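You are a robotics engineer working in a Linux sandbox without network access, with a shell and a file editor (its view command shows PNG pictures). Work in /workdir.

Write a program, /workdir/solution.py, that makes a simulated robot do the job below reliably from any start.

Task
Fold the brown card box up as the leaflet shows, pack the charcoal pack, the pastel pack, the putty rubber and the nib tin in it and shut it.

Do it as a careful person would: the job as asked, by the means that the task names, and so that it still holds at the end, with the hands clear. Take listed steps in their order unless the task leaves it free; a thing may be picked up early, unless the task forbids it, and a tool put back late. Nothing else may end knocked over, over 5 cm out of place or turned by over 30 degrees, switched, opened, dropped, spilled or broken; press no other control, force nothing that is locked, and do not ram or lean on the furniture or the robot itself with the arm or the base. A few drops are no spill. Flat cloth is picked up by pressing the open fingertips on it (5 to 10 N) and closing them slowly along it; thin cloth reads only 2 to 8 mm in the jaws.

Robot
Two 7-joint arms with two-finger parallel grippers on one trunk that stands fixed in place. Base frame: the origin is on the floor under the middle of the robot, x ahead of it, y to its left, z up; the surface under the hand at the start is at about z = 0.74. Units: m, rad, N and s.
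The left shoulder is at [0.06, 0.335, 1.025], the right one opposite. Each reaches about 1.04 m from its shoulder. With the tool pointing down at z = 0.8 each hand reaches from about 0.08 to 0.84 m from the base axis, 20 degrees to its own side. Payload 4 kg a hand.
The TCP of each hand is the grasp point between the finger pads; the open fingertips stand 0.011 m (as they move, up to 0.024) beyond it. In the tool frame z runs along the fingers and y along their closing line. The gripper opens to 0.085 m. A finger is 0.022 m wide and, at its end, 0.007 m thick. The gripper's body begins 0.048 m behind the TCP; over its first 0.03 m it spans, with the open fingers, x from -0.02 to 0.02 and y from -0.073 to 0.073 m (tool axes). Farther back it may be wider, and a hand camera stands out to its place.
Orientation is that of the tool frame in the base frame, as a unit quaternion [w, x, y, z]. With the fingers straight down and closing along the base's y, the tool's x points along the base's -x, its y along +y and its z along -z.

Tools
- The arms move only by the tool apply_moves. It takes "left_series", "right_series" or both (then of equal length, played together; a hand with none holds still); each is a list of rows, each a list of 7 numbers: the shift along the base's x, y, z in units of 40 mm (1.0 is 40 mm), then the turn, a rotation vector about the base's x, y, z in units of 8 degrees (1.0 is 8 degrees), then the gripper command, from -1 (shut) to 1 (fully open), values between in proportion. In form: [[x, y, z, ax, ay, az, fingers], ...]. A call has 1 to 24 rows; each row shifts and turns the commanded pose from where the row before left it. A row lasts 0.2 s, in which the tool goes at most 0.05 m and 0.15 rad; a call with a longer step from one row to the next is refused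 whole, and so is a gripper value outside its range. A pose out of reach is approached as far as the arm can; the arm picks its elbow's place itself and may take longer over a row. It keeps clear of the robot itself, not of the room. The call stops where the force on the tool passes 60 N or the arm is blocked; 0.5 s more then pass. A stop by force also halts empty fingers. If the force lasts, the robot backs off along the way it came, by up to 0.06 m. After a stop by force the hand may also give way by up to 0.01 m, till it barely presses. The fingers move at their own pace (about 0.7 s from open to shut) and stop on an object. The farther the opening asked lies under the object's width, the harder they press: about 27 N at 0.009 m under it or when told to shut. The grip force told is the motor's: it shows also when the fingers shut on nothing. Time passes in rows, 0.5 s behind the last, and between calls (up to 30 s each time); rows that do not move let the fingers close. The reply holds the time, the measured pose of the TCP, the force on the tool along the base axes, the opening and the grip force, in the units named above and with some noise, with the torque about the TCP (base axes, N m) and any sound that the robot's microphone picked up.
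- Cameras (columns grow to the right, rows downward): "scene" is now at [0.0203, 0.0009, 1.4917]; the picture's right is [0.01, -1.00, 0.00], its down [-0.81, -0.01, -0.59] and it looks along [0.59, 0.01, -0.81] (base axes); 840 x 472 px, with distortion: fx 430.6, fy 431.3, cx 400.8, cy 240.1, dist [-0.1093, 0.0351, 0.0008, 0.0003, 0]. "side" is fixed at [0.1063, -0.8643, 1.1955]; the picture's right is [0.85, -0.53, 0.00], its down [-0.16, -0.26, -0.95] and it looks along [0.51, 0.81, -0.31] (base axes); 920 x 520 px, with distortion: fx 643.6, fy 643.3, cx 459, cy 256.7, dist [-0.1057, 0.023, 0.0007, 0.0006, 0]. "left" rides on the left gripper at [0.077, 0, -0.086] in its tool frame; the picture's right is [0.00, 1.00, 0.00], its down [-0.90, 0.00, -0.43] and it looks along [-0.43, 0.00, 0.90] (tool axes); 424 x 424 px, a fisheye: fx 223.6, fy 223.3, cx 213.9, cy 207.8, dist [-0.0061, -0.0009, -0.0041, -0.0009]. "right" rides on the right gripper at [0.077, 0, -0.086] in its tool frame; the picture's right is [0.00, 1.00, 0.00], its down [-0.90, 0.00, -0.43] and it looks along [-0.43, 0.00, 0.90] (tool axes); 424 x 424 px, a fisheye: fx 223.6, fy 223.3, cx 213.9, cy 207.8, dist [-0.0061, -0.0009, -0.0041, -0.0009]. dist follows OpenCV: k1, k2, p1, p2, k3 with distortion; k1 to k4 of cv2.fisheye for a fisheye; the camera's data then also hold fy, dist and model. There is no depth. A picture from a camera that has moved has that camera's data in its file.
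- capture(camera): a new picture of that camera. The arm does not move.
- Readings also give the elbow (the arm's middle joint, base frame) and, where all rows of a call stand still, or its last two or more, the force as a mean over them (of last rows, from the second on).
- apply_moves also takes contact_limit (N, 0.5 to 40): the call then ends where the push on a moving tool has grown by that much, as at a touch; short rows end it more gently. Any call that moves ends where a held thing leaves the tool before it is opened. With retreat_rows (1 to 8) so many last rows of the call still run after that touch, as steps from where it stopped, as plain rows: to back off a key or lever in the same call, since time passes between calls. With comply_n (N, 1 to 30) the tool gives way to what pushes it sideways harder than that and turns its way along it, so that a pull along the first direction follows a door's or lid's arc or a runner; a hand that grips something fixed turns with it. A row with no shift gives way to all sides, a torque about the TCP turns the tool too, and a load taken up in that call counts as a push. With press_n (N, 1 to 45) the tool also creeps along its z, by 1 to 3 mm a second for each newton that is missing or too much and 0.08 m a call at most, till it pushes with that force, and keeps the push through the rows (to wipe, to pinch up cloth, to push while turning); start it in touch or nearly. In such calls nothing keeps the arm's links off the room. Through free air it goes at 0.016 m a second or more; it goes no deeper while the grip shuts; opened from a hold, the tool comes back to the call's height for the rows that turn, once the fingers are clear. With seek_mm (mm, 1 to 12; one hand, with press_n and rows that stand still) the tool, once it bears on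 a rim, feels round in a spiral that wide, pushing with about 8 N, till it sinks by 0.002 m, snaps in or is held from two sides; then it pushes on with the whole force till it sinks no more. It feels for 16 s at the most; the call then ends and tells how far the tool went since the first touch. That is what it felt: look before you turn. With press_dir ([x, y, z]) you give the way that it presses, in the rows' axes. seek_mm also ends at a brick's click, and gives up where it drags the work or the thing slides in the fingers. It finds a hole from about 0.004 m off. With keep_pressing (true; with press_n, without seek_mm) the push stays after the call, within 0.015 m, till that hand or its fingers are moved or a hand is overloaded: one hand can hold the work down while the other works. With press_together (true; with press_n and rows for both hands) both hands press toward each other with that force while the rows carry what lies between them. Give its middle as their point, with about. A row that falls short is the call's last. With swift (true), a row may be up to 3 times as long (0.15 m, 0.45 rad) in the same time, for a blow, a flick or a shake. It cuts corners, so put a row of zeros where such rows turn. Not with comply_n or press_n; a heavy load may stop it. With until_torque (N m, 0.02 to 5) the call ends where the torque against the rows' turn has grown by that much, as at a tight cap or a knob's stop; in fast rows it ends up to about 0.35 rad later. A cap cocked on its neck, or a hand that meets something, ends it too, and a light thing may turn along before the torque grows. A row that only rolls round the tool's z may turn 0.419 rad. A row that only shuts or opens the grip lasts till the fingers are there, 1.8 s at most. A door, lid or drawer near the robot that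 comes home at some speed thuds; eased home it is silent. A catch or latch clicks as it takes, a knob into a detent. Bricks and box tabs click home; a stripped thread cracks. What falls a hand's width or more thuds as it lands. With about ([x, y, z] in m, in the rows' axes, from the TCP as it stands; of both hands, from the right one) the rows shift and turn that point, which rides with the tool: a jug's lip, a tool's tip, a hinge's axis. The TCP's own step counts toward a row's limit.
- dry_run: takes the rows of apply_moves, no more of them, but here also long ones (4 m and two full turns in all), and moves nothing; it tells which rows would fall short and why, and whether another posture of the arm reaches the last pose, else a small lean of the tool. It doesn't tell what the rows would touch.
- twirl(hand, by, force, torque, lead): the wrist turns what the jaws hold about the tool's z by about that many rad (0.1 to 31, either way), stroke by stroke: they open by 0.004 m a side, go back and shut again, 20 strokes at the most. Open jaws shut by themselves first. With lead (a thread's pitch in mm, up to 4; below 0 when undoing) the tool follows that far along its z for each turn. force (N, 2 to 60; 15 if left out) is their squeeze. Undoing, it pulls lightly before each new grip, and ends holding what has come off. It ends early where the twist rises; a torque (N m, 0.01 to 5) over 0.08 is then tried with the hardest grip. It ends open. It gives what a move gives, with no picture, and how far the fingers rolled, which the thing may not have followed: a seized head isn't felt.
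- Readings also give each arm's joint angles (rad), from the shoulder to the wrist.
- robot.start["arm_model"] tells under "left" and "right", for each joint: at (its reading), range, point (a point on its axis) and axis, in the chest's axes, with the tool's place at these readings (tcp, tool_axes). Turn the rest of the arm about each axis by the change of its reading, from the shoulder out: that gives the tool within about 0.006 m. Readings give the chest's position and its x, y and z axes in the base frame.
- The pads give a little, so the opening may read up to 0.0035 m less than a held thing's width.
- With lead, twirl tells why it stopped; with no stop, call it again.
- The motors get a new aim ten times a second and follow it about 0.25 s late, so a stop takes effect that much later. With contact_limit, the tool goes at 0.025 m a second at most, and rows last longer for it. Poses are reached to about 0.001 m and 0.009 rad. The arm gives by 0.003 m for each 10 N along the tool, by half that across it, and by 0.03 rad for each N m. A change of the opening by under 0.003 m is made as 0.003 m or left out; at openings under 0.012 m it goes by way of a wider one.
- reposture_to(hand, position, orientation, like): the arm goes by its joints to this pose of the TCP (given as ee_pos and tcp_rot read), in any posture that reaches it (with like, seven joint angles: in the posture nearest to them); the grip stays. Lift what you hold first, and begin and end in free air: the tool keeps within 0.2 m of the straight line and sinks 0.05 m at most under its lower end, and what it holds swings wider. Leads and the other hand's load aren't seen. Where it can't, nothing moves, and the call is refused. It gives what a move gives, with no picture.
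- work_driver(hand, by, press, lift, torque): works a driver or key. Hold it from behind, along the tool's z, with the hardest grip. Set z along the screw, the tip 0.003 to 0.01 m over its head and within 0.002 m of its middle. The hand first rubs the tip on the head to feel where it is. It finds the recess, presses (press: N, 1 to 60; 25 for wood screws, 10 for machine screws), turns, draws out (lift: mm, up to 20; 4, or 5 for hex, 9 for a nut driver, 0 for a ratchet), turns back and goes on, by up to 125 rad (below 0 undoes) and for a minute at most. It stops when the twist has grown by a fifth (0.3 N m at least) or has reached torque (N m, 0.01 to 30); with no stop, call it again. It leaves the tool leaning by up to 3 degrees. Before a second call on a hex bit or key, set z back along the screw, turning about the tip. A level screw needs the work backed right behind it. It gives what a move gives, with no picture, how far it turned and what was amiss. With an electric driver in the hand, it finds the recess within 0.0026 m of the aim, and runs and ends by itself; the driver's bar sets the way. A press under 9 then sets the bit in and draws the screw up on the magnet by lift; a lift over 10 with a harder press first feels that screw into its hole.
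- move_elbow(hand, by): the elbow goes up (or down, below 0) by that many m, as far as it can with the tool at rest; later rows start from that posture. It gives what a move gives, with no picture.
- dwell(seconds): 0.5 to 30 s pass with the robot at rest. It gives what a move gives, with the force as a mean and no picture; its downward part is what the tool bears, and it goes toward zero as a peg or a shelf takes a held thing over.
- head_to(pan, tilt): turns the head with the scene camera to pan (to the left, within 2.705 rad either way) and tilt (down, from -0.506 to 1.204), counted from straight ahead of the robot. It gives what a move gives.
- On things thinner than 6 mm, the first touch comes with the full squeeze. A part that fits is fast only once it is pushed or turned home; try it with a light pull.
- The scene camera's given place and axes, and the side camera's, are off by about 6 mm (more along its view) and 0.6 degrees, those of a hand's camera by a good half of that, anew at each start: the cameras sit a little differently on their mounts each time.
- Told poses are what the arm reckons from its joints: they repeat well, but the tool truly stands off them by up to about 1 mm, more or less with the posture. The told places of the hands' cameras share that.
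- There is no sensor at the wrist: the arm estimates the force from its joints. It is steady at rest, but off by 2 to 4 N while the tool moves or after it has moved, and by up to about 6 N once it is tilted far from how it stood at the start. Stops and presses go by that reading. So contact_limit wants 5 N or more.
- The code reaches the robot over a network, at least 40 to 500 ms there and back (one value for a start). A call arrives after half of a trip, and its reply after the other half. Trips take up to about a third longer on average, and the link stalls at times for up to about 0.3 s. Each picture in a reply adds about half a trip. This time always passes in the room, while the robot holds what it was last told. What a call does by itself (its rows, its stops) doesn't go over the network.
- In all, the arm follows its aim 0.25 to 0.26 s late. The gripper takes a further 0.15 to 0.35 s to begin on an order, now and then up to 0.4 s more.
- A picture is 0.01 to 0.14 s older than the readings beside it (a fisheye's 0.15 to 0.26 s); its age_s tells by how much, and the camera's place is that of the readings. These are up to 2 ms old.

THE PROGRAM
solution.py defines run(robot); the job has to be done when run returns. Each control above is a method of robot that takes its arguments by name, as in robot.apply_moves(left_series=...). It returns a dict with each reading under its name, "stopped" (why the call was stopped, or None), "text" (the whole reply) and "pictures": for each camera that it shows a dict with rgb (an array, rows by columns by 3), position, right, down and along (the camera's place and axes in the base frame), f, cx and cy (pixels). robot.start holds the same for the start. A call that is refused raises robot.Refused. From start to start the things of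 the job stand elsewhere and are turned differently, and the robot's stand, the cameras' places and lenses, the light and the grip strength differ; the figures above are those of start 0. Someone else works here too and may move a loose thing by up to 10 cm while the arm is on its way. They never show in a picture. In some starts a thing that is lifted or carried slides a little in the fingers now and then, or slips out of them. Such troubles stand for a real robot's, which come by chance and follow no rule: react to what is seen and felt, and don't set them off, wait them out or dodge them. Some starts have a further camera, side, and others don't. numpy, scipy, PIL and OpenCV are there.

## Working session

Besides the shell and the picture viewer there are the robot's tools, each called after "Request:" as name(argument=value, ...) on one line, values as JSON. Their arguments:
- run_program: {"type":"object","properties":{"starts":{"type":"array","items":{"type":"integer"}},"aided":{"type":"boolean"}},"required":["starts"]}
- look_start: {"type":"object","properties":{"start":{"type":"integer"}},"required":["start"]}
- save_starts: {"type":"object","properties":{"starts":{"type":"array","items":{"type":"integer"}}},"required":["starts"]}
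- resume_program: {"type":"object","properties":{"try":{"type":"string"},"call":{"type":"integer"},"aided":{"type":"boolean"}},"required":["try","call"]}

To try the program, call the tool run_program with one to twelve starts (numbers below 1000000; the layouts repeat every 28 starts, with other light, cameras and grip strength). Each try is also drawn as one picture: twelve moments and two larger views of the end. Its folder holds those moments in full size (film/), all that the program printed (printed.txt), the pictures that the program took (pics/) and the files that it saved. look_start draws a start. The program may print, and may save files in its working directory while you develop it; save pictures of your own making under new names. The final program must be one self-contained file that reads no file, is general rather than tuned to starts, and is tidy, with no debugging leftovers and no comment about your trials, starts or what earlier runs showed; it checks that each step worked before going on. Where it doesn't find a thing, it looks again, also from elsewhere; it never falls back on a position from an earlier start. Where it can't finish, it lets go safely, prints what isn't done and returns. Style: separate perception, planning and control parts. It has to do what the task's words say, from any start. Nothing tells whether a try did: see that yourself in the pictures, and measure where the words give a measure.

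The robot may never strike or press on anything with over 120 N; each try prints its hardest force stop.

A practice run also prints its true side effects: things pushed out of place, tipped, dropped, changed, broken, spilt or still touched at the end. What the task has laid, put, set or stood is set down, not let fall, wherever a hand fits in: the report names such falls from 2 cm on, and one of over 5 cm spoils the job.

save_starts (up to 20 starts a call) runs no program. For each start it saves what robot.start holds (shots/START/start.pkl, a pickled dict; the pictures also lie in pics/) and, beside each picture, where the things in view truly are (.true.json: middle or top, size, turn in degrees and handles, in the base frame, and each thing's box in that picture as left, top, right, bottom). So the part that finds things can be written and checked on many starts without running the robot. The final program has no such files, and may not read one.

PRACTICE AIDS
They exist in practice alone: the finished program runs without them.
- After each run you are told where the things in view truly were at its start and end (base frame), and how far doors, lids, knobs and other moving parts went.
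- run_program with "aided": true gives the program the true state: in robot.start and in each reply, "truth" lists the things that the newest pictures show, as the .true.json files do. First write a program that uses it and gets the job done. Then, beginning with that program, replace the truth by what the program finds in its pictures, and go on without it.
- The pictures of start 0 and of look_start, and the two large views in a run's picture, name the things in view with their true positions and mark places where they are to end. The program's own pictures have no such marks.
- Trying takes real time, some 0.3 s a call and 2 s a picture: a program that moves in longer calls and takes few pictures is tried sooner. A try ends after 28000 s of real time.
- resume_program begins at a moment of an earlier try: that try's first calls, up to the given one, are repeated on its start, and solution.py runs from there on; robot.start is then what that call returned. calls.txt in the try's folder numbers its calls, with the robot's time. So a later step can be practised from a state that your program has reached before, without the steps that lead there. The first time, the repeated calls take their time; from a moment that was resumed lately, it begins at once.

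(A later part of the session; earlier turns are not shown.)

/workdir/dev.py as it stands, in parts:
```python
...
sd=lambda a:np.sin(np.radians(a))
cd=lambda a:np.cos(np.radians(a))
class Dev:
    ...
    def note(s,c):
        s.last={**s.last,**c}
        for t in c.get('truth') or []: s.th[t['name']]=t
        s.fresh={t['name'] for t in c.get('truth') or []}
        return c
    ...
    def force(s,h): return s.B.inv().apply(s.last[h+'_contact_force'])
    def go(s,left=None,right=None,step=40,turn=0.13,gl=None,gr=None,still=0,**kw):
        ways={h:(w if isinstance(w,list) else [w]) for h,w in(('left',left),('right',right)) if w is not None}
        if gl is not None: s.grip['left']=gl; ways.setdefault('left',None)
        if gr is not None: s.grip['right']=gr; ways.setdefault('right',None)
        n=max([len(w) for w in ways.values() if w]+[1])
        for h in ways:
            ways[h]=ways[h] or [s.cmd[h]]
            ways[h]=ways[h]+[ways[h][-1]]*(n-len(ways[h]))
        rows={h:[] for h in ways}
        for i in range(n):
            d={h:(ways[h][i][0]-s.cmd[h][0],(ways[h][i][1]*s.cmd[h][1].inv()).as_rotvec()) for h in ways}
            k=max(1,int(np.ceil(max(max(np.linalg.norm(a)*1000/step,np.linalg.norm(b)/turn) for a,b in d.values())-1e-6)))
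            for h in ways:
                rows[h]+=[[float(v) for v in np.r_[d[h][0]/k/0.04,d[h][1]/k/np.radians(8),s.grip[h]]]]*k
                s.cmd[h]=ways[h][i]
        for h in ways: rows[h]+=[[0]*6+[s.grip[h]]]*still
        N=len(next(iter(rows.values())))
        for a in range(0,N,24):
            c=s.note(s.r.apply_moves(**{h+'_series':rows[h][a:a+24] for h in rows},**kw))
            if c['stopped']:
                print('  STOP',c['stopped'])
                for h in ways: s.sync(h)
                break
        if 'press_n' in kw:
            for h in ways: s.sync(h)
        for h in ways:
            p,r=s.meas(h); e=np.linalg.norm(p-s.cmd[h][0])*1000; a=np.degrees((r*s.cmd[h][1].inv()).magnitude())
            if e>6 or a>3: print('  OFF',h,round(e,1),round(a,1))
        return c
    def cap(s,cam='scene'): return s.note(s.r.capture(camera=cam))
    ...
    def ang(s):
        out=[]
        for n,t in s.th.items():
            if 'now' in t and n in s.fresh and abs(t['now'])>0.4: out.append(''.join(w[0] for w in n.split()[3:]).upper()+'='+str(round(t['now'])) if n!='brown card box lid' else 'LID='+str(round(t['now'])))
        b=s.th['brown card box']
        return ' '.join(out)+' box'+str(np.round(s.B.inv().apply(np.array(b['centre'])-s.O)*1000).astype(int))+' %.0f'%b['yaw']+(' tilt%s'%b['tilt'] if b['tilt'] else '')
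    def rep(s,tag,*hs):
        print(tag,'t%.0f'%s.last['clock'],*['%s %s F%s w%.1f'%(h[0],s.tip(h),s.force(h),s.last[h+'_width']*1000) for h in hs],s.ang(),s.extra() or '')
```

Request:
resume_program(try="005_start15", call=2, aided=true)

```text
start 15: the program ran to its end; ended at 25 s after 21 calls; force stops 0; side effects: class box is still touched; picture: runs/007_start15/film.png
truly, at the start (base frame, m): brown card box middle [0.51, 0.106, 0.741], turned -96.0 degrees; charcoal pack middle [0.438, -0.133, 0.757], turned 32.0 degrees; brown card box inside top [0.512, 0.106, 0.743], turned -96.0 degrees; pastel pack middle [0.471, -0.195, 0.757], turned 29.0 degrees; putty rubber middle [0.503, -0.256, 0.756], turned 27.0 degrees; nib tin middle [0.536, -0.318, 0.757], turned 28.0 degrees; brown card box back wall middle [0.61, 0.096, 0.741], turned to -0.0 degrees (shut 90.0, open 0.0); goods board middle [0.488, -0.228, 0.744], turned 28.0 degrees; brown card box right side middle [0.498, -0.008, 0.741], turned to 0.0 degrees (shut 90.0, open 0.0); brown card box left side middle [0.522, 0.221, 0.741], turned to 0.0 degrees (shut 90.0, open 0.0); brown card box front wall middle [0.41, 0.117, 0.741], turned to -0.0 degrees (shut 90.0, open 0.0); brown card box right back ear middle [0.597, -0.018, 0.741], turned to 0.0 degrees (shut 90.0, open 0.0); brown card box left back ear middle [0.621, 0.21, 0.741], turned to 0.0 degrees (shut 90.0, open 0.0); brown card box wall top middle [0.384, 0.119, 0.741], turned to -0.0 degrees (shut 90.0, open 0.0); brown card box right front ear middle [0.396, 0.003, 0.741], turned to -0.0 degrees (shut 90.0, open 0.0); brown card box lid middle [0.704, 0.086, 0.741], turned to 0.0 degrees (shut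 90.0, open 0.0)
truly, at the end (base frame, m): brown card box middle [0.51, 0.106, 0.741], turned -96.0 degrees; charcoal pack middle [0.438, -0.133, 0.757], turned 32.0 degrees; brown card box inside top [0.512, 0.106, 0.743], turned -96.0 degrees; pastel pack middle [0.471, -0.195, 0.757], turned 29.0 degrees; putty rubber middle [0.503, -0.256, 0.756], turned 27.0 degrees; nib tin middle [0.536, -0.318, 0.757], turned 28.0 degrees; brown card box right side middle [0.499, -0.008, 0.742], turned to 0.0 degrees (shut 90.0, open 0.0); brown card box left side middle [0.522, 0.221, 0.742], turned to 0.0 degrees (shut 90.0, open 0.0); brown card box back wall middle [0.61, 0.096, 0.741], turned to 0.0 degrees (shut 90.0, open 0.0); brown card box front wall middle [0.411, 0.117, 0.741], turned to 0.0 degrees (shut 90.0, open 0.0); brown card box right back ear middle [0.598, -0.018, 0.742], turned to 0.0 degrees (shut 90.0, open 0.0); brown card box right front ear middle [0.397, 0.002, 0.742], turned to 0.0 degrees (shut 90.0, open 0.0); brown card box left back ear middle [0.621, 0.21, 0.742], turned to 0.0 degrees (shut 90.0, open 0.0); brown card box left front ear middle [0.42, 0.231, 0.742], turned to -0.0 degrees (shut 90.0, open 0.0); brown card box wall top middle [0.384, 0.119, 0.742], turned to -0.0 degrees (shut 90.0, open 0.0); brown card box inner wall middle [0.358, 0.122, 0.742], turned to -0.0 degrees (shut 90.0, open 0.0)
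truly, parts that move: brown card box back wall turns from 90 (shut) to 0 (open) degrees: -0 at the start, -0 to -0 on the way, 0 at the end; brown card box right side turns from 90 (shut) to 0 (open) degrees: 0 at the start, 0 to 7.6 on the way, 0 at the end; brown card box left side turns from 90 (shut) to 0 (open) degrees: 0 at the start, 0 to 0 on the way, 0 at the end; brown card box front wall turns from 90 (shut) to 0 (open) degrees: -0 at the start, -0 to -0 on the way, 0 at the end; brown card box right back ear turns from 90 (shut) to 0 (open) degrees: 0 at the start, 0 to 0 on the way, 0 at the end; brown card box left back ear turns from 90 (shut) to 0 (open) degrees: 0 at the start, 0 to 0 on the way, 0 at the end; brown card box wall top turns from 90 (shut) to 0 (open) degrees: -0 at the start, -0 to -0 on the way, -0 at the end; brown card box right front ear turns from 90 (shut) to 0 (open) degrees: -0 at the start, -0 to -0 on the way, 0 at the end
near t4 l [-29.6   0.4   8.2] F[-0.5 -0.6  0.2] w0.0 r [152.2  -0.1   6.7] F[0.2 0.  0.7] w0.0  box[0 0 1] -96 
press t6 l [-29.9   0.1   3.3] F[-3.  -4.5 19.3] w0.0  box[0 0 1] -96 
down t7 l [-29.9   0.1   3.3] F[-2.7 -4.5 19.2] w0.0 r [152.3  -0.5  -0.6] F[-0.1  0.1  1.2] w0.0  box[0 0 1] -96 
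x147 t8 r [147.2  -0.6  -0.1] F[0.4 0.1 0.6] w0.0  box[0 0 1] -96 
x145 t10 r [145.2  -0.3  -0.7] F[0.  0.5 1.6] w0.0  box[0 0 1] -96 
x144 t11 r [144.4  -0.8  -0.5] F[ 1.7 -1.   0.3] w0.0  box[0 0 1] -96 
x143 t12 r [144.3  -0.8  -0.5] F[ 2.5 -0.9  0.7] w0.0  box[0 0 1] -96 
x142 t13 r [144.2  -0.7  -0.5] F[ 3.8 -0.7  1. ] w0.0  box[0 0 1] -96 
x141 t14 r [144.   -0.7  -0.5] F[ 5.3 -0.5  1.4] w0.0  box[0 0 1] -96 
x140 t15 r [143.8  -0.6  -0.4] F[ 6.  -2.   1.9] w0.0  box[0 0 1] -96 
a3 t17 r [143.6  -0.3   0.6] F[ 4.9  0.  -1. ] w0.0 RS=1 box[0 0 1] -96 
a6 t18 r [143.8  -0.4   2.9] F[ 4.7 -0.3 -2. ] w0.0 RS=4 box[0 0 1] -96 
a10 t19 r [143.3  -0.3   5.7] F[ 5.2  0.  -3.2] w0.0 RS=8 box[0 0 1] -96 
a20 t21 r [137.7  -0.7  15.9] F[-0.6  0.2 -1.1] w0.0  box[0 0 1] -96 
a30 t23 r [135.3  -0.6  23.2] F[-0.3  0.2 -1.8] w0.0  box[0 0 1] -96 
a45 t25 r [127.4  -0.2  32.6] F[-0.1 -0.4 -0.7] w0.0  box[0 0 1] -96 
end t25 l [-30.    0.5   3.3] F[-2.5 -3.8 18.9] w0.0 r [127.4  -0.2  32.6] F[-0.1 -0.4 -0.7] w0.0  box[0 0 1] -96
```

```bash
cd /workdir; cat > mont.py <<'E'
import sys,glob,cv2,numpy as np,os
def mont(files,out='pics/m.png',h=480,cols=3):
    ims=[cv2.imread(f) if isinstance(f,str) else f for f in files]
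    ims=[cv2.resize(i,(int(i.shape[1]*h/i.shape[0]),h),interpolation=cv2.INTER_CUBIC) for i in ims]
    for i,f in zip(ims,files):
        if isinstance(f,str): cv2.putText(i,os.path.basename(f)[:-4],(3,14),0,0.5,(0,0,255),1)
    rows=[np.hstack(ims[i:i+cols]) for i in range(0,len(ims),cols)]
    W=max(r.shape[1] for r in rows)
    cv2.imwrite(out,np.vstack([np.pad(r,((0,0),(0,W-r.shape[1]),(0,0))) for r in rows]))
if __name__=='__main__':
    run=sorted(glob.glob('runs/*'))[-1] if sys.argv[1]=='-' else glob.glob('runs/'+sys.argv[1]+'*')[0]
    fs=[f for f in sorted(glob.glob(run+'/pics/*.png')) if not os.path.basename(f).startswith('000')]
    print([os.path.basename(f)[:-4] for f in fs])
    sel=eval('np.array(fs)[np.s_[%s]]'%sys.argv[2]) if len(sys.argv)>2 else fs
    mont([str(x) for x in sel],h=int(sys.argv[4]) if len(sys.argv)>4 else 480,cols=int(sys.argv[3]) if len(sys.argv)>3 else 3)
E
python3 mont.py - -5: 3
```

```text
['002_scene', '015_left', '016_right', '024_scene', '025_side', '026_left']
```

View /workdir/pics/m.png

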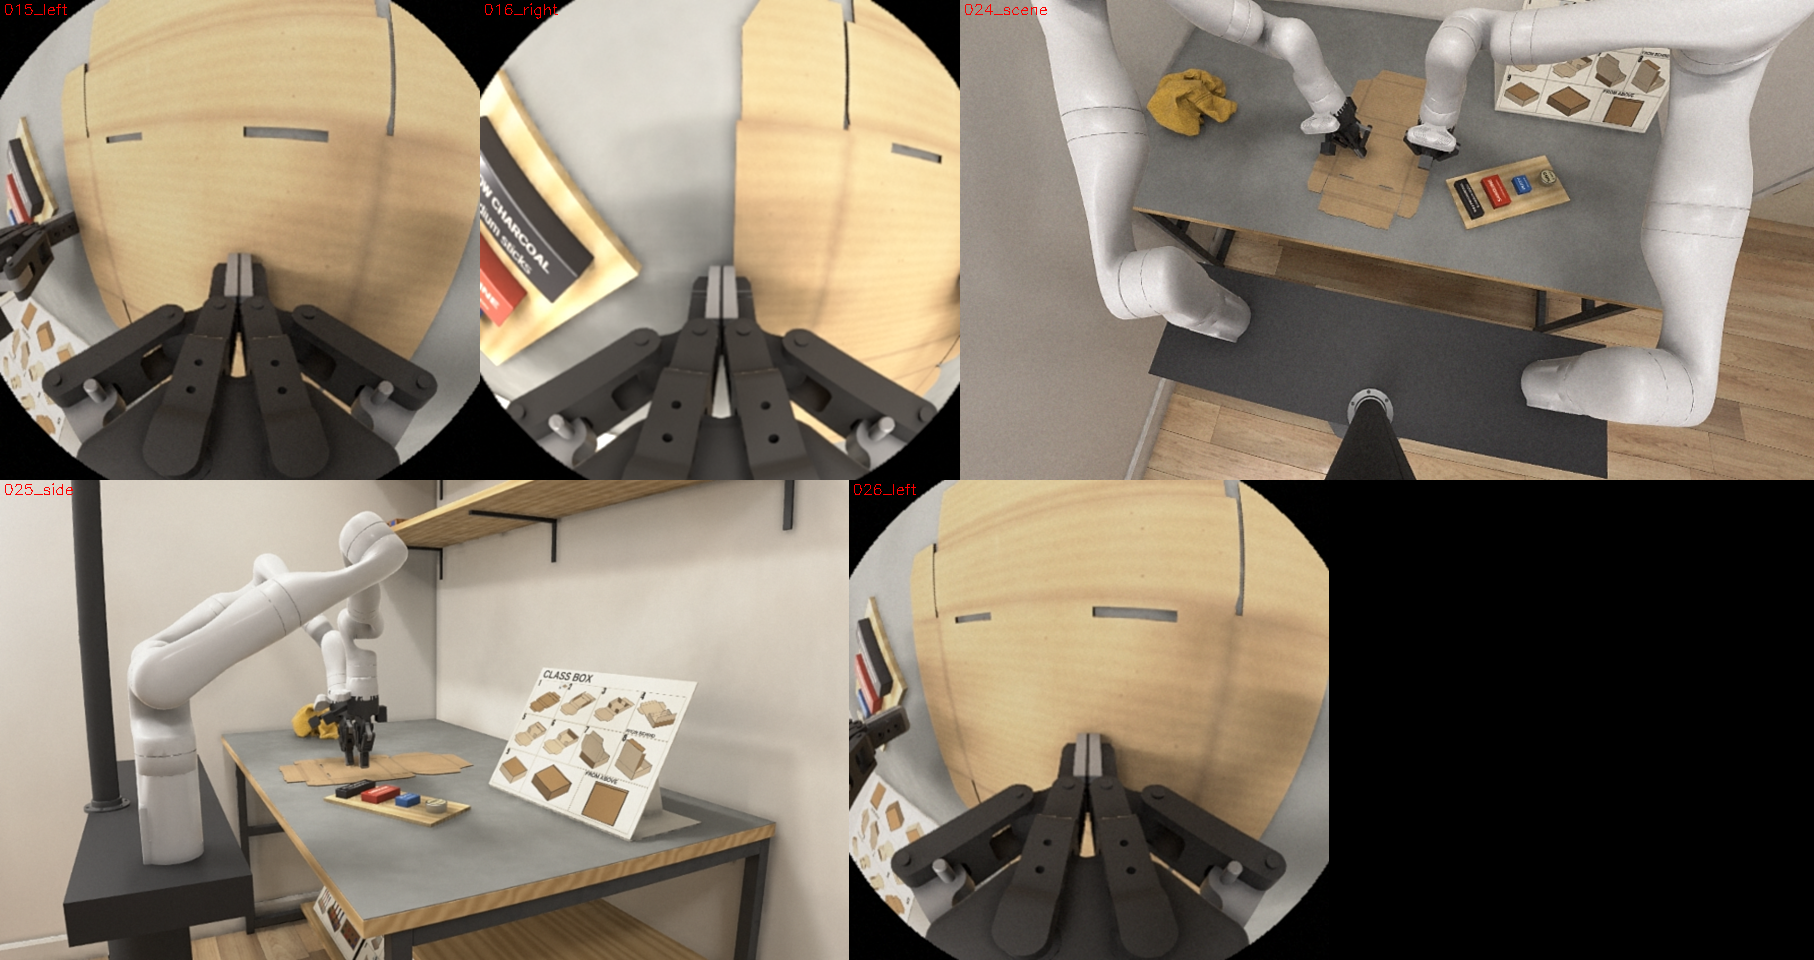

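```bash
cd /workdir; cat >> dev.py <<'E'
def tipz(w): return 23.8-57.15*(1-np.cos(np.arcsin((w/2-5)/57.15)))
def G(w): return w/42.5-1
E
cat > exp.py <<'E'
def run(robot):
    d=Dev(robot)
    zl=(sd(30),0,-cd(30))
    for w in (85,60,40,20):
        d.go(right=d.P((165,110,15),x=(-1,0,0),tip=(0,0,tipz(w))),gr=G(w),still=3)
        d.go(right=d.P((165,110,-4),x=(-1,0,0),tip=(0,0,tipz(w))),step=8,still=3); print(w,d.tip('right',(0,0,0)),round(tipz(w),1),d.force('right'),d.last['right_width'])
    d.go(right=d.P((165,110,30),x=(-1,0,0)))
    d.go(left=d.P((-30,0,8),zl,(0,-1,0)),right=d.P((152,0,30)),gr=G(40),step=20,still=2); d.rep('near','left','right')
    d.go(left=d.P((-30,0,8),zl,(0,-1,0)),still=5,press_n=25,press_dir=[0,0,-1],keep_pressing=True); d.rep('press','left')
    tip=(0,-20,tipz(40))
    zr=(-sd(10),0,-cd(10))
    P=lambda x,z:d.P((x,0,z),zr,(0,-1,0),tip)
    print(d.tip('right',tip))
    d.go(right=P(146,10))
    d.go(right=P(146,-1.5),still=2); print(d.tip('right',tip),d.force('right'))
    for x in (139,136,133,131):
        d.go(right=P(x,-1.5),still=2); print(x,d.tip('right',tip),d.force('right'),d.last['right_width'])
    for a in (8,16,24,32,45,60):
        d.go(right=P(91.5+39.5*cd(a),-1.5+47*sd(a)),step=4); print(a,d.tip('right',tip),d.force('right'),d.ang())
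    d.cap('left'); d.cap('right'); 
    d.go(right=P(160,45),still=2); d.rep('end','left','right')
E
cat dev.py exp.py > solution.py
```

```text
(no output)
```

Request:
resume_program(try="005_start15", call=2, aided=true)

```text
start 15: the program ran to its end; ended at 41 s after 26 calls; force stops 0; side effects: class box is still touched; picture: runs/008_start15/film.png
truly, at the start (base frame, m): brown card box middle [0.51, 0.106, 0.741], turned -96.0 degrees; charcoal pack middle [0.438, -0.133, 0.757], turned 32.0 degrees; brown card box inside top [0.512, 0.106, 0.743], turned -96.0 degrees; pastel pack middle [0.471, -0.195, 0.757], turned 29.0 degrees; putty rubber middle [0.503, -0.256, 0.756], turned 27.0 degrees; nib tin middle [0.536, -0.318, 0.757], turned 28.0 degrees; brown card box back wall middle [0.61, 0.096, 0.741], turned to -0.0 degrees (shut 90.0, open 0.0); goods board middle [0.488, -0.228, 0.744], turned 28.0 degrees; brown card box right side middle [0.498, -0.008, 0.741], turned to 0.0 degrees (shut 90.0, open 0.0); brown card box left side middle [0.522, 0.221, 0.741], turned to 0.0 degrees (shut 90.0, open 0.0); brown card box front wall middle [0.41, 0.117, 0.741], turned to -0.0 degrees (shut 90.0, open 0.0); brown card box right back ear middle [0.597, -0.018, 0.741], turned to 0.0 degrees (shut 90.0, open 0.0); brown card box left back ear middle [0.621, 0.21, 0.741], turned to 0.0 degrees (shut 90.0, open 0.0); brown card box wall top middle [0.384, 0.119, 0.741], turned to -0.0 degrees (shut 90.0, open 0.0); brown card box right front ear middle [0.396, 0.003, 0.741], turned to -0.0 degrees (shut 90.0, open 0.0); brown card box lid middle [0.704, 0.086, 0.741], turned to 0.0 degrees (shut 90.0, open 0.0)
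truly, at the end (base frame, m): brown card box middle [0.51, 0.106, 0.741], turned -96.0 degrees; charcoal pack middle [0.438, -0.133, 0.757], turned 32.0 degrees; brown card box inside top [0.512, 0.106, 0.743], turned -96.0 degrees; pastel pack middle [0.471, -0.195, 0.757], turned 29.0 degrees; putty rubber middle [0.503, -0.256, 0.756], turned 27.0 degrees; nib tin middle [0.536, -0.318, 0.757], turned 28.0 degrees; brown card box right side middle [0.499, -0.008, 0.744], turned to 5.1 degrees (shut 90.0, open 0.0); brown card box left side middle [0.522, 0.221, 0.741], turned to 0.0 degrees (shut 90.0, open 0.0); brown card box front wall middle [0.411, 0.117, 0.741], turned to 0.0 degrees (shut 90.0, open 0.0); brown card box back wall middle [0.61, 0.096, 0.741], turned to 0.0 degrees (shut 90.0, open 0.0); brown card box right back ear middle [0.598, -0.018, 0.744], turned to 0.0 degrees (shut 90.0, open 0.0); brown card box left back ear middle [0.621, 0.21, 0.741], turned to 0.0 degrees (shut 90.0, open 0.0); brown card box right front ear middle [0.397, 0.003, 0.744], turned to 0.0 degrees (shut 90.0, open 0.0); brown card box left front ear middle [0.42, 0.231, 0.742], turned to -0.0 degrees (shut 90.0, open 0.0); brown card box wall top middle [0.384, 0.119, 0.742], turned to -0.0 degrees (shut 90.0, open 0.0); brown card box inner wall middle [0.358, 0.122, 0.742], turned to -0.0 degrees (shut 90.0, open 0.0)
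truly, parts that move: brown card box back wall turns from 90 (shut) to 0 (open) degrees: -0 at the start, -0 to -0 on the way, 0 at the end; brown card box right side turns from 90 (shut) to 0 (open) degrees: 0 at the start, 0 to 18.3 on the way, 5.1 at the end; brown card box left side turns from 90 (shut) to 0 (open) degrees: 0 at the start, 0 to 0 on the way, 0 at the end; brown card box front wall turns from 90 (shut) to 0 (open) degrees: -0 at the start, -0 to -0 on the way, 0 at the end; brown card box right back ear turns from 90 (shut) to 0 (open) degrees: 0 at the start, 0 to 0 on the way, 0 at the end; brown card box left back ear turns from 90 (shut) to 0 (open) degrees: 0 at the start, 0 to 0 on the way, 0 at the end; brown card box wall top turns from 90 (shut) to 0 (open) degrees: -0 at the start, -0 to -0 on the way, -0 at the end; brown card box right front ear turns from 90 (shut) to 0 (open) degrees: -0 at the start, -0 to -0 on the way, 0 at the end
85 [163.9 110.7  10.2] 9.8 [ 0.1 -1.   7.5] 0.0856
60 [164.9 110.4  18.1] 18.0 [0.4 0.7 5.3] 0.0608
40 [164.4 110.6  22. ] 21.8 [ 1.3 -0.7  6.2] 0.0404
20 [165.2 110.8  23.6] 23.6 [ 0.9 -1.7  4.2] 0.02
near t22 l [-29.9  -0.7   8.7] F[-0.7  1.5  2.5] w0.0 r [150.9   0.8  31.7] F[-0.1  1.  -0.1] w40.0  box[0 0 1] -96 
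press t24 l [-30.2  -0.5   3.4] F[-3.3 -5.6 25.5] w0.0  box[0 0 1] -96 
[170.9   0.6  34.2]
[145.8   0.8   1.1] [-0.6  0.3  1.4]
139 [140.1   0.4   0.9] [2.6 0.2 2.9] 0.0404
136 [137.7   0.5   1. ] [ 3.8 -1.   2.9] 0.0408
133 [137.3   0.5   1.2] [ 7.2 -1.7  4.1] 0.0412
131 [137.    0.6   1.1] [ 9.7 -1.1  5. ] 0.0416
  OFF right 6.3 0.8
8 [137.    0.6   3.4] [ 7.8 -0.3 -2.1] RS=3 box[0 0 1] -96
  OFF right 6.7 0.9
16 [136.    0.8   9.1] [ 9.4 -1.1 -3.1] RS=10 box[0 0 1] -96
  OFF right 6.6 0.9
24 [134.1   0.6  15.5] [ 9.9 -0.2 -2.6] RS=18 box[0 0 1] -96
32 [124.6  -0.3  25.2] [0.6 0.6 0.1] RS=5 box[0 0 1] -96
45 [118.6   0.7  33.4] [ 0.  -0.1  0.6] RS=5 box[0 0 1] -96
60 [110.6   1.1  40.9] [-0.4  0.8 -0.8] RS=5 box[0 0 1] -96
end t41 l [-30.1   0.    3.4] F[-3.2 -4.6 25.3] w0.0 r [139.1   0.6  48.2] F[-0.3 -0.  -0.5] w40.0 RS=5 box[0 0 1] -96
```

```bash
cd /workdir; sed -i 's/if e>6 or a>3/if e>18 or a>4/' dev.py; cat > exp.py <<'E'
def run(robot):
    d=Dev(robot)
    zl=(sd(30),0,-cd(30))
    d.go(left=d.P((-30,0,8),zl,(0,-1,0)),right=d.P((152,0,30)),gr=G(40),step=20,still=2); d.rep('near','left','right')
    d.go(left=d.P((-30,0,8),zl,(0,-1,0)),still=5,press_n=30,press_dir=[0,0,-1],keep_pressing=True); d.rep('press','left')
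    tip=(0,-20,tipz(40))
    zr=(-sd(7),0,-cd(7))
    P=lambda x,z:d.P((x,0,z),zr,(0,-1,0),tip)
    r=lambda t:print(t,d.tip('right',tip),d.force('right'),d.ang())
    d.go(right=P(146,10))
    d.go(right=P(146,-1.5),still=2); r('down')
    d.go(right=P(126,-1.5),step=8,still=1); r('in')
    d.go(right=[P(91.5+34.5*cd(a),-1.5+44*sd(a)) for a in (8,16,24,32,40)],step=8); r('lift')
    d.go(right=P(146,25),still=1); r('rel')
    d.go(right=P(146,1),still=1); r('down')
    for a,x,z in ((45,118,15),(70,100,25),(90,92,33),(100,86,33),(110,80,32),(120,74,30)):
        d.go(right=P(x,z),step=8,still=1); r(a)
        d.go(right=P(x+25,z),still=1); r('  rel')
    for i in range(3):
        d.note(robot.dwell(seconds=20)); r('dwell')
    d.cap('side')
E
cat dev.py exp.py > solution.py
```

```text
(no output)
```

Request:
resume_program(try="005_start15", call=2, aided=true)

```text
start 15: the program ran to its end; ended at 91 s after 24 calls; force stops 0; side effects: class box is still touched; picture: runs/009_start15/film.png
truly, at the start (base frame, m): brown card box middle [0.51, 0.106, 0.741], turned -96.0 degrees; charcoal pack middle [0.438, -0.133, 0.757], turned 32.0 degrees; brown card box inside top [0.512, 0.106, 0.743], turned -96.0 degrees; pastel pack middle [0.471, -0.195, 0.757], turned 29.0 degrees; putty rubber middle [0.503, -0.256, 0.756], turned 27.0 degrees; nib tin middle [0.536, -0.318, 0.757], turned 28.0 degrees; brown card box back wall middle [0.61, 0.096, 0.741], turned to -0.0 degrees (shut 90.0, open 0.0); goods board middle [0.488, -0.228, 0.744], turned 28.0 degrees; brown card box right side middle [0.498, -0.008, 0.741], turned to 0.0 degrees (shut 90.0, open 0.0); brown card box left side middle [0.522, 0.221, 0.741], turned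 to 0.0 degrees (shut 90.0, open 0.0); brown card box front wall middle [0.41, 0.117, 0.741], turned to -0.0 degrees (shut 90.0, open 0.0); brown card box right back ear middle [0.597, -0.018, 0.741], turned to 0.0 degrees (shut 90.0, open 0.0); brown card box left back ear middle [0.621, 0.21, 0.741], turned to 0.0 degrees (shut 90.0, open 0.0); brown card box wall top middle [0.384, 0.119, 0.741], turned to -0.0 degrees (shut 90.0, open 0.0); brown card box right front ear middle [0.396, 0.003, 0.741], turned to -0.0 degrees (shut 90.0, open 0.0); brown card box lid middle [0.704, 0.086, 0.741], turned to 0.0 degrees (shut 90.0, open 0.0)
truly, at the end (base frame, m): brown card box middle [0.513, 0.108, 0.741], turned -96.0 degrees; charcoal pack middle [0.438, -0.133, 0.757], turned 32.0 degrees; brown card box inside top [0.515, 0.108, 0.743], turned -96.0 degrees; pastel pack middle [0.471, -0.195, 0.757], turned 29.0 degrees; putty rubber middle [0.503, -0.256, 0.756], turned 27.0 degrees; nib tin middle [0.536, -0.318, 0.757], turned 28.0 degrees; brown card box right side middle [0.501, -0.006, 0.747], turned to 13.2 degrees (shut 90.0, open 0.0); brown card box left side middle [0.525, 0.222, 0.742], turned to 0.0 degrees (shut 90.0, open 0.0); brown card box back wall middle [0.613, 0.097, 0.741], turned to 0.0 degrees (shut 90.0, open 0.0); brown card box front wall middle [0.413, 0.119, 0.742], turned to 0.1 degrees (shut 90.0, open 0.0); brown card box right front ear middle [0.399, 0.005, 0.747], turned to 0.0 degrees (shut 90.0, open 0.0); brown card box right back ear middle [0.6, -0.016, 0.747], turned to 0.0 degrees (shut 90.0, open 0.0); brown card box left back ear middle [0.624, 0.212, 0.742], turned to 0.0 degrees (shut 90.0, open 0.0); brown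 card box left front ear middle [0.423, 0.233, 0.742], turned to 0.0 degrees (shut 90.0, open 0.0); brown card box wall top middle [0.387, 0.121, 0.742], turned to -0.0 degrees (shut 90.0, open 0.0); brown card box inner wall middle [0.36, 0.124, 0.742], turned to -0.0 degrees (shut 90.0, open 0.0)
truly, parts that move: brown card box back wall turns from 90 (shut) to 0 (open) degrees: -0 at the start, -0 to -0 on the way, 0 at the end; brown card box right side turns from 90 (shut) to 0 (open) degrees: 0 at the start, 0 to 35.2 on the way, 13.2 at the end; brown card box left side turns from 90 (shut) to 0 (open) degrees: 0 at the start, 0 to 0 on the way, 0 at the end; brown card box front wall turns from 90 (shut) to 0 (open) degrees: -0 at the start, -0 to 0.1 on the way, 0.1 at the end; brown card box right back ear turns from 90 (shut) to 0 (open) degrees: 0 at the start, 0 to 0 on the way, 0 at the end; brown card box left back ear turns from 90 (shut) to 0 (open) degrees: 0 at the start, 0 to 0 on the way, 0 at the end; brown card box wall top turns from 90 (shut) to 0 (open) degrees: -0 at the start, -0 to -0 on the way, -0 at the end; brown card box right front ear turns from 90 (shut) to 0 (open) degrees: -0 at the start, -0 to -0 on the way, 0 at the end
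near t4 l [-29.5  -0.4   7.5] F[ 0.3 -0.3 -0.2] w0.0 r [152.1  -0.4  31.2] F[0.3 0.1 0.4] w40.0  box[0 0 1] -96 
press t6 l [-29.7   0.1   3.3] F[-3.6 -7.1 29.7] w0.0  box[0 0 1] -96 
down [145.6  -0.6   1. ] [0.9 0.2 2.5]  box[0 0 1] -96
in [136.5  -0.2   0.7] [15.9 -2.2  6.6]  box[0 0 1] -96
lift [127.5   0.7  27.4] [11.7  0.   2.3] RS=35 box[-1  1  1] -96
rel [146.1  -0.5  26.8] [-0.2  0.3 -0.2] RS=12 box[-1  1  1] -96
down [146.1  -0.8   1.9] [ 1.  -0.3  0.4] RS=12 box[-1  1  1] -96
45 [128.2   1.5  16.8] [16.2 -0.9  3.4] RS=26 box[-4  2  1] -96
  rel [143.5  -0.5  16. ] [-1.9  0.9 -0.5] RS=13 box[-4  2  1] -96
70 [100.4  -0.9  25.9] [ 0.5  0.2 -1.1] RS=13 box[-4  2  1] -96
  rel [125.3  -0.9  26.5] [-1.1 -0.3 -0.7] RS=13 box[-4  2  1] -96
90 [91.8 -0.6 34.7] [0.4 0.  0.1] RS=13 box[-4  2  1] -96
  rel [117.4  -0.8  33.9] [ 0.2  0.6 -0.5] RS=13 box[-4  2  1] -96
100 [86.1 -0.6 33.8] [ 0.2 -0.9  0.3] RS=13 box[-4  3  1] -96
  rel [111.4   0.1  34.9] [-0.6 -0.3 -0.4] RS=13 box[-4  3  1] -96
110 [80.1 -1.1 33.3] [1.4 0.3 0.1] RS=13 box[-4  3  1] -96
  rel [104.9  -0.6  33.7] [ 0.4  0.1 -0.2] RS=13 box[-4  3  1] -96
120 [74.1 -0.7 31.5] [ 0.1  0.4 -0.3] RS=13 box[-3  3  1] -96
  rel [100.   -0.4  31.2] [-0.8  0.8 -0.5] RS=13 box[-3  3  1] -96
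dwell [99.6 -0.5 31.1] [-0.7  0.7 -0.5] RS=13 box[-3  3  1] -96
dwell [99.6 -0.5 31.1] [-0.6  0.7 -0.7] RS=13 box[-2  3  1] -96
dwell [99.6 -0.5 31.1] [-0.5  0.8 -0.5] RS=13 box[-2  3  1] -96
```

```bash
cd /workdir; cat > exp.py <<'E'
def run(robot):
    d=Dev(robot); d.O=np.array([.51,.106,.74]); d.grip['right']=G(40)
    tip=(0,-20,tipz(40))
    zr=(-sd(7),0,-cd(7))
    P=lambda x,z:d.P((x,0,z),zr,(0,-1,0),tip)
    r=lambda t:print(t,d.tip('right',tip),d.force('right'),d.ang())
    def E(a): return P(91.5+47.3*cd(a)+1.5*sd(a)-7,max(0,47.3*sd(a)-12)) if a<85 else P(93-35*np.tan(np.radians(a-90))-5 if a<120 else 93+35*cd(a)-5,35 if a<120 else 35*sd(a))
    a0=12
    for a in (45,70,90,110,130,150,165):
        d.go(right=[E(b) for b in np.arange(a0,a+1,(a-a0)/6)],step=10,still=1); r(a)
        d.go(right=[E(b) for b in np.linspace(a,max(10,a-85),6)][1:]); d.go(right=P(150,d.tip('right',tip)[2]),still=1); r('  rel')
        a0=d.th['brown card box right side']['now']-5
        if a==150:
            for i in range(2):
                d.note(robot.dwell(seconds=25)); r('dwell')
        d.go(right=P(150,max(0,47.3*sd(min(a0,90))-12)))
    d.cap('side')
E
cat dev.py exp.py > solution.py; cat runs/009_start15/calls.txt | head -12
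```

```text
1 2.4 s apply_moves
2 2.5 s capture
3 4.3 s apply_moves
4 6.0 s apply_moves
5 6.8 s apply_moves
6 8.0 s apply_moves
7 9.3 s apply_moves
8 10.9 s apply_moves
9 11.9 s apply_moves
10 12.8 s apply_moves
11 14.4 s apply_moves
12 15.5 s apply_moves
```

Request:
resume_program(try="009_start15", call=11, aided=true)

```text
start 15: the program ran to its end; ended at 113 s after 31 calls; force stops 0; side effects: class box is still touched; class box right side is still touched; picture: runs/010_start15/film.png
truly, at the start (base frame, m): brown card box middle [0.51, 0.106, 0.741], turned -96.0 degrees; charcoal pack middle [0.438, -0.133, 0.757], turned 32.0 degrees; brown card box inside top [0.512, 0.106, 0.743], turned -96.0 degrees; pastel pack middle [0.471, -0.195, 0.757], turned 29.0 degrees; putty rubber middle [0.503, -0.256, 0.756], turned 27.0 degrees; nib tin middle [0.536, -0.318, 0.757], turned 28.0 degrees; brown card box back wall middle [0.61, 0.096, 0.741], turned to -0.0 degrees (shut 90.0, open 0.0); goods board middle [0.488, -0.228, 0.744], turned 28.0 degrees; brown card box right side middle [0.498, -0.008, 0.741], turned to 0.0 degrees (shut 90.0, open 0.0); brown card box left side middle [0.522, 0.221, 0.741], turned to 0.0 degrees (shut 90.0, open 0.0); brown card box front wall middle [0.41, 0.117, 0.741], turned to -0.0 degrees (shut 90.0, open 0.0); brown card box right back ear middle [0.597, -0.018, 0.741], turned to 0.0 degrees (shut 90.0, open 0.0); brown card box left back ear middle [0.621, 0.21, 0.741], turned to 0.0 degrees (shut 90.0, open 0.0); brown card box wall top middle [0.384, 0.119, 0.741], turned to -0.0 degrees (shut 90.0, open 0.0); brown card box right front ear middle [0.396, 0.003, 0.741],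 turned to -0.0 degrees (shut 90.0, open 0.0); brown card box lid middle [0.704, 0.086, 0.741], turned to 0.0 degrees (shut 90.0, open 0.0)
truly, at the end (base frame, m): brown card box middle [0.514, 0.106, 0.741], turned -95.0 degrees; charcoal pack middle [0.438, -0.133, 0.757], turned 32.0 degrees; brown card box inside top [0.516, 0.106, 0.743], turned -95.0 degrees; pastel pack middle [0.471, -0.195, 0.757], turned 29.0 degrees; putty rubber middle [0.503, -0.256, 0.756], turned 27.0 degrees; nib tin middle [0.536, -0.318, 0.757], turned 28.0 degrees; brown card box right side middle [0.505, 0.011, 0.765], turned to 81.3 degrees (shut 90.0, open 0.0); brown card box left side middle [0.525, 0.22, 0.742], turned to 0.0 degrees (shut 90.0, open 0.0); brown card box right front ear middle [0.406, 0.005, 0.762], turned to -32.8 degrees (shut 90.0, open 0.0); brown card box right back ear middle [0.598, -0.013, 0.762], turned to -35.8 degrees (shut 90.0, open 0.0); brown card box back wall middle [0.614, 0.096, 0.742], turned to 0.0 degrees (shut 90.0, open 0.0); brown card box front wall middle [0.414, 0.115, 0.742], turned to 0.0 degrees (shut 90.0, open 0.0); brown card box left back ear middle [0.624, 0.211, 0.742], turned to 0.0 degrees (shut 90.0, open 0.0); brown card box left front ear middle [0.423, 0.23, 0.742], turned to 0.0 degrees (shut 90.0, open 0.0); brown card box wall top middle [0.387, 0.118, 0.742], turned to -0.0 degrees (shut 90.0, open 0.0); brown card box inner wall middle [0.361, 0.12, 0.742], turned to -0.0 degrees (shut 90.0, open 0.0)
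truly, parts that move: brown card box back wall turns from 90 (shut) to 0 (open) degrees: -0 at the start, -0 to -0 on the way, 0 at the end; brown card box right side turns from 90 (shut) to 0 (open) degrees: 0 at the start, 0 to 160.2 on the way, 81.3 at the end; brown card box left side turns from 90 (shut) to 0 (open) degrees: 0 at the start, 0 to 0 on the way, 0 at the end; brown card box front wall turns from 90 (shut) to 0 (open) degrees: -0 at the start, -0 to 0.1 on the way, 0 at the end; brown card box right back ear turns from 90 (shut) to 0 (open) degrees: 0 at the start, -75.8 to 0 on the way, -35.8 at the end; brown card box left back ear turns from 90 (shut) to 0 (open) degrees: 0 at the start, 0 to 0 on the way, 0 at the end; brown card box wall top turns from 90 (shut) to 0 (open) degrees: -0 at the start, -0 to -0 on the way, -0 at the end; brown card box right front ear turns from 90 (shut) to 0 (open) degrees: -0 at the start, -75.8 to -0 on the way, -32.8 at the end
45 [114.    0.5  22.4] [7.3 1.9 1.7] RS=53 box[-4  2  1] -96
  rel [139.7  -1.6   0.8] [-1.7 -0.8  1. ] RS=20 box[-4  3  1] -96
70 [95.  -1.  29.8] [ 4.2  1.2 -3.1] RS=79 box[-4  3  1] -96
  rel [137.9  -1.8   0.9] [-3.6  0.8  1.6] RS=26 box[-4  3  1] -96
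90 [80.1 -1.6 33.8] [ 4.6  1.1 -1.7] RS=104 box[-4  3  1] -96
  rel [137.8  -1.8   1.5] [-5.9  0.5  2.4] RS=31 box[-3  3  1] -96
110 [67.3 -1.5 34.3] [3.8 0.7 0. ] RS=124 box[-3  3  1] -96
  rel [139.7  -1.8   6.9] [-3.3 -0.6  0.8] RS=44 box[-3  3  1] -96
130 [57.2 -1.1 29.6] [ 5.6 -0.7  6.1] RS=138 RBE=-7 RFE=-7 box[-3  3  1] -96
  rel [140.2  -1.7  19.7] [-1.1  0.6 -0.1] RS=63 RBE=-1 RFE=-1 box[-3  3  1] -96
150 [51.5 -1.4 25.8] [11.8 -3.  15.7] RS=147 RBE=-25 RFE=-25 box[-2  3  1] -96
  rel [139.8  -1.9  29.3] [-1.   0.9  0.1] RS=70 RBE=-11 RFE=-11 box[-2  3  1] -96
dwell [139.6  -1.9  29.1] [-0.9  0.9  0.2] RS=70 RBE=-11 RFE=-11 box[-2  3  1] -96
dwell [139.7  -1.9  29.1] [-0.8  1.   0.2] RS=70 RBE=-11 RFE=-11 box[-1  3  1] -96
165 [48.8 -1.3 16.6] [14.2 -5.2 17.3] RS=160 RBE=-76 RFE=-76 box[-1  3  1] -96
  rel [136.   -0.6  33.4] [-7.7  2.7 -1.4] RS=81 RBE=-36 RFE=-33 box[0 4 1] -96
```

```bash
cd /workdir
cat > exp.py <<'E'
def run(robot):
    d=Dev(robot); d.O=np.array([.51,.107,.74]); d.grip['right']=G(40)
    tip=(0,-20,tipz(40))
    zr=(-sd(7),0,-cd(7))
    P=lambda x,z:d.P((x,0,z),zr,(0,-1,0),tip)
    r=lambda t:print(t,d.tip('right',tip),d.force('right'),d.ang())
    def E(a): return P(91.5+47.3*cd(a)+1.5*sd(a)-5,max(0,47.3*sd(a)-12)) if a<85 else P(93-35*np.tan(np.radians(a-90))-3 if a<120 else 93+35*cd(a)-5,35 if a<120 else 35*sd(a))
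    d.go(right=P(146,1))
    d.go(right=[E(b) for b in np.linspace(12,55,7)],step=10,still=1); r(55)
    d.go(right=[P(135,35),P(135,60)],still=1); r('  rel')
    d.go(right=P(175,60),gr=-1); tip=(0,-6,23.8); zr=(-sd(15),0,-cd(15))
    a0=d.th['brown card box right side']['now']-5
    for a in (70,90,110,125,135,150):
        d.go(right=P(150,max(0,47.3*sd(min(a0,90))-12)))
        d.go(right=[E(b) for b in np.arange(a0,a+1,(a-a0)/6)],step=10,still=1); r(a)
        d.go(right=[E(b) for b in np.linspace(a,max(30,a-85),6)][1:]); d.go(right=P(150,d.tip('right',tip)[2]),still=1); r('  rel')
        a0=d.th['brown card box right side']['now']-5
        if a==125:
            for i in range(2):
                d.note(robot.dwell(seconds=25)); r('dwell')
            d.go(right=[E(b) for b in np.arange(a0,a+1,(a-a0)/6)],step=10,still=1); r(a)
            d.note(robot.dwell(seconds=25)); r('dwell')
            d.go(right=[E(b) for b in np.linspace(a,max(30,a-85),6)][1:]); d.go(right=P(150,d.tip('right',tip)[2]),still=1); r('  rel')
    d.cap('side')
E
cat dev.py exp.py > solution.py
```

```text
(no output)
```

Request:
resume_program(try="009_start15", call=9, aided=true)

```text
start 15: the program ran to its end; ended at 142 s after 35 calls; force stops 0; side effects: class box is still touched; picture: runs/011_start15/film.png
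truly, at the start (base frame, m): brown card box middle [0.51, 0.106, 0.741], turned -96.0 degrees; charcoal pack middle [0.438, -0.133, 0.757], turned 32.0 degrees; brown card box inside top [0.512, 0.106, 0.743], turned -96.0 degrees; pastel pack middle [0.471, -0.195, 0.757], turned 29.0 degrees; putty rubber middle [0.503, -0.256, 0.756], turned 27.0 degrees; nib tin middle [0.536, -0.318, 0.757], turned 28.0 degrees; brown card box back wall middle [0.61, 0.096, 0.741], turned to -0.0 degrees (shut 90.0, open 0.0); goods board middle [0.488, -0.228, 0.744], turned 28.0 degrees; brown card box right side middle [0.498, -0.008, 0.741], turned to 0.0 degrees (shut 90.0, open 0.0); brown card box left side middle [0.522, 0.221, 0.741], turned to 0.0 degrees (shut 90.0, open 0.0); brown card box front wall middle [0.41, 0.117, 0.741], turned to -0.0 degrees (shut 90.0, open 0.0); brown card box right back ear middle [0.597, -0.018, 0.741], turned to 0.0 degrees (shut 90.0, open 0.0); brown card box left back ear middle [0.621, 0.21, 0.741], turned to 0.0 degrees (shut 90.0, open 0.0); brown card box wall top middle [0.384, 0.119, 0.741], turned to -0.0 degrees (shut 90.0, open 0.0); brown card box right front ear middle [0.396, 0.003, 0.741], turned to -0.0 degrees (shut 90.0, open 0.0); brown card box lid middle [0.704, 0.086, 0.741], turned to 0.0 degrees (shut 90.0, open 0.0)
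truly, at the end (base frame, m): brown card box middle [0.513, 0.106, 0.741], turned -96.0 degrees; charcoal pack middle [0.438, -0.133, 0.757], turned 32.0 degrees; brown card box inside top [0.514, 0.106, 0.743], turned -96.0 degrees; pastel pack middle [0.471, -0.195, 0.757], turned 29.0 degrees; putty rubber middle [0.503, -0.256, 0.756], turned 27.0 degrees; nib tin middle [0.536, -0.318, 0.757], turned 28.0 degrees; brown card box right side middle [0.503, 0.013, 0.765], turned to 85.2 degrees (shut 90.0, open 0.0); brown card box left side middle [0.525, 0.22, 0.742], turned to 0.0 degrees (shut 90.0, open 0.0); brown card box back wall middle [0.612, 0.095, 0.741], turned to 0.0 degrees (shut 90.0, open 0.0); brown card box front wall middle [0.413, 0.116, 0.741], turned to -0.0 degrees (shut 90.0, open 0.0); brown card box right back ear middle [0.6, -0.005, 0.764], turned to -16.0 degrees (shut 90.0, open 0.0); brown card box right front ear middle [0.401, 0.015, 0.764], turned to -16.0 degrees (shut 90.0, open 0.0); brown card box left back ear middle [0.624, 0.21, 0.742], turned to 0.0 degrees (shut 90.0, open 0.0); brown card box left front ear middle [0.423, 0.231, 0.742], turned to -0.0 degrees (shut 90.0, open 0.0); brown card box wall top middle [0.386, 0.119, 0.742], turned to -0.0 degrees (shut 90.0, open 0.0); brown card box inner wall middle [0.36, 0.122, 0.742], turned to -0.0 degrees (shut 90.0, open 0.0)
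truly, parts that move: brown card box back wall turns from 90 (shut) to 0 (open) degrees: -0 at the start, -0 to -0 on the way, 0 at the end; brown card box right side turns from 90 (shut) to 0 (open) degrees: 0 at the start, 0 to 148.6 on the way, 85.2 at the end; brown card box left side turns from 90 (shut) to 0 (open) degrees: 0 at the start, 0 to 0 on the way, 0 at the end; brown card box front wall turns from 90 (shut) to 0 (open) degrees: -0 at the start, -0 to -0 on the way, -0 at the end; brown card box right back ear turns from 90 (shut) to 0 (open) degrees: 0 at the start, -31.4 to 0 on the way, -16 at the end; brown card box left back ear turns from 90 (shut) to 0 (open) degrees: 0 at the start, 0 to 0 on the way, 0 at the end; brown card box wall top turns from 90 (shut) to 0 (open) degrees: -0 at the start, -0 to -0 on the way, -0 at the end; brown card box right front ear turns from 90 (shut) to 0 (open) degrees: -0 at the start, -31.4 to -0 on the way, -16 at the end
55 [120.8   1.7  26.8] [ 7.3 -0.8  1.8] RS=51 box[0 1 1] -96
  rel [135.5   0.9  60. ] [-0.5 -0.4 -1.6] RS=22 box[0 1 1] -96
70 [106.6   1.1  30.7] [ 3.6  0.3 -2.7] RS=93 box[0 1 1] -96
  rel [149.8   0.6  10.9] [ 0.1  0.4 -0.1] RS=45 box[0 1 1] -96
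90 [90.7  1.3 34.1] [ 3.9  0.3 -1.9] RS=112 box[0 1 1] -96
  rel [149.9   0.7  11.6] [-1.  -0.3 -1. ] RS=56 box[1 1 1] -96
110 [77.8  1.5 35.8] [4.6 1.5 0.1] RS=125 box[1 1 1] -96
  rel [149.   1.  25.] [-1.   0.3 -0.6] RS=48 box[0 1 1] -96
125 [69.   0.9 30.3] [ 5.6 -0.5  2.8] RS=137 RBE=-4 RFE=-4 box[0 1 1] -96
  rel [149.7   0.5  33.5] [-1.1  0.9 -1.4] RS=58 RBE=-1 RFE=-1 box[0 1 1] -96
dwell [149.6   0.7  33.5] [-0.9  0.8 -1.6] RS=58 RBE=-1 RFE=-1 box[1 2 1] -96
dwell [149.6   0.7  33.5] [-0.8  0.9 -1.4] RS=58 RBE=-1 RFE=-1 box[1 2 1] -96
125 [68.8  1.  30. ] [ 5.  -0.2  4.8] RS=138 RBE=-6 RFE=-6 box[1 2 1] -96
dwell [68.2  1.  29.5] [4.1 0.5 4.1] RS=139 RBE=-10 RFE=-10 box[1 2 1] -96
  rel [149.4   0.8  33.8] [-0.6  0.8 -0.9] RS=67 RBE=0 RFE=0 box[1 2 1] -96
135 [67.7  1.5 25.9] [10.5 -1.8  5.9] RS=142 RBE=-15 RFE=-15 box[1 2 1] -96
  rel [149.3   1.5  24. ] [ 0.9  1.1 -0.3] RS=84 RBE=-3 RFE=-3 box[1 3 1] -96
150 [63.3  1.4 22.9] [14.8 -4.6 12.8] RS=149 RBE=-31 RFE=-31 box[1 3 1] -96
  rel [150.1   1.1  29.1] [-0.3  0.2 -0.4] RS=85 RBE=-16 RFE=-16 box[1 3 1] -96
```

```bash
cd /workdir
cat > exp.py <<'E'
def run(robot):
    d=Dev(robot); d.O=np.array([.51,.107,.74]); d.grip['right']=G(40)
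    tip=(0,-20,tipz(40))
    zr=(-sd(7),0,-cd(7))
    P=lambda x,z:d.P((x,0,z),zr,(0,-1,0),tip)
    r=lambda t:print(t,d.tip('right',tip),d.force('right'),d.ang())
    def E(a): return P(91.5+47.3*cd(a)+1.5*sd(a)-5,max(0,47.3*sd(a)-14)) if a<85 else P(93+33*cd(a)-3,33*sd(a))
    d.go(right=P(146,1))
    d.go(right=[E(b) for b in np.linspace(12,55,7)],step=10,still=1); r(55)
    d.go(right=[P(135,35),P(135,60)],still=1); r('  rel')
    d.go(right=P(175,60),gr=-1); tip=(0,6,23.8); zr=(-sd(20),0,-cd(20))
    d.go(right=P(150,3))
    d.go(right=[E(b) for b in np.linspace(20,60,5)],step=10)
    for a,t in ((90,0),(90,5),(90,25),(90,60),(125,0),(125,5),(125,25),(125,60)):
        d.go(right=[E(b) for b in np.linspace(60,a,6)],step=10,still=1); r(a)
        for i in range(0,t,30): d.note(robot.dwell(seconds=min(t,30)))
        if t: r(' dwell%d'%t)
        d.go(right=[E(b) for b in np.linspace(a,80,4)][1:]+[P(140,30)],step=10,still=1); r('  rel')
    for i in range(3):
        d.note(robot.dwell(seconds=30)); r('free')
E
cat dev.py exp.py > solution.py
```

```text
(no output)
```

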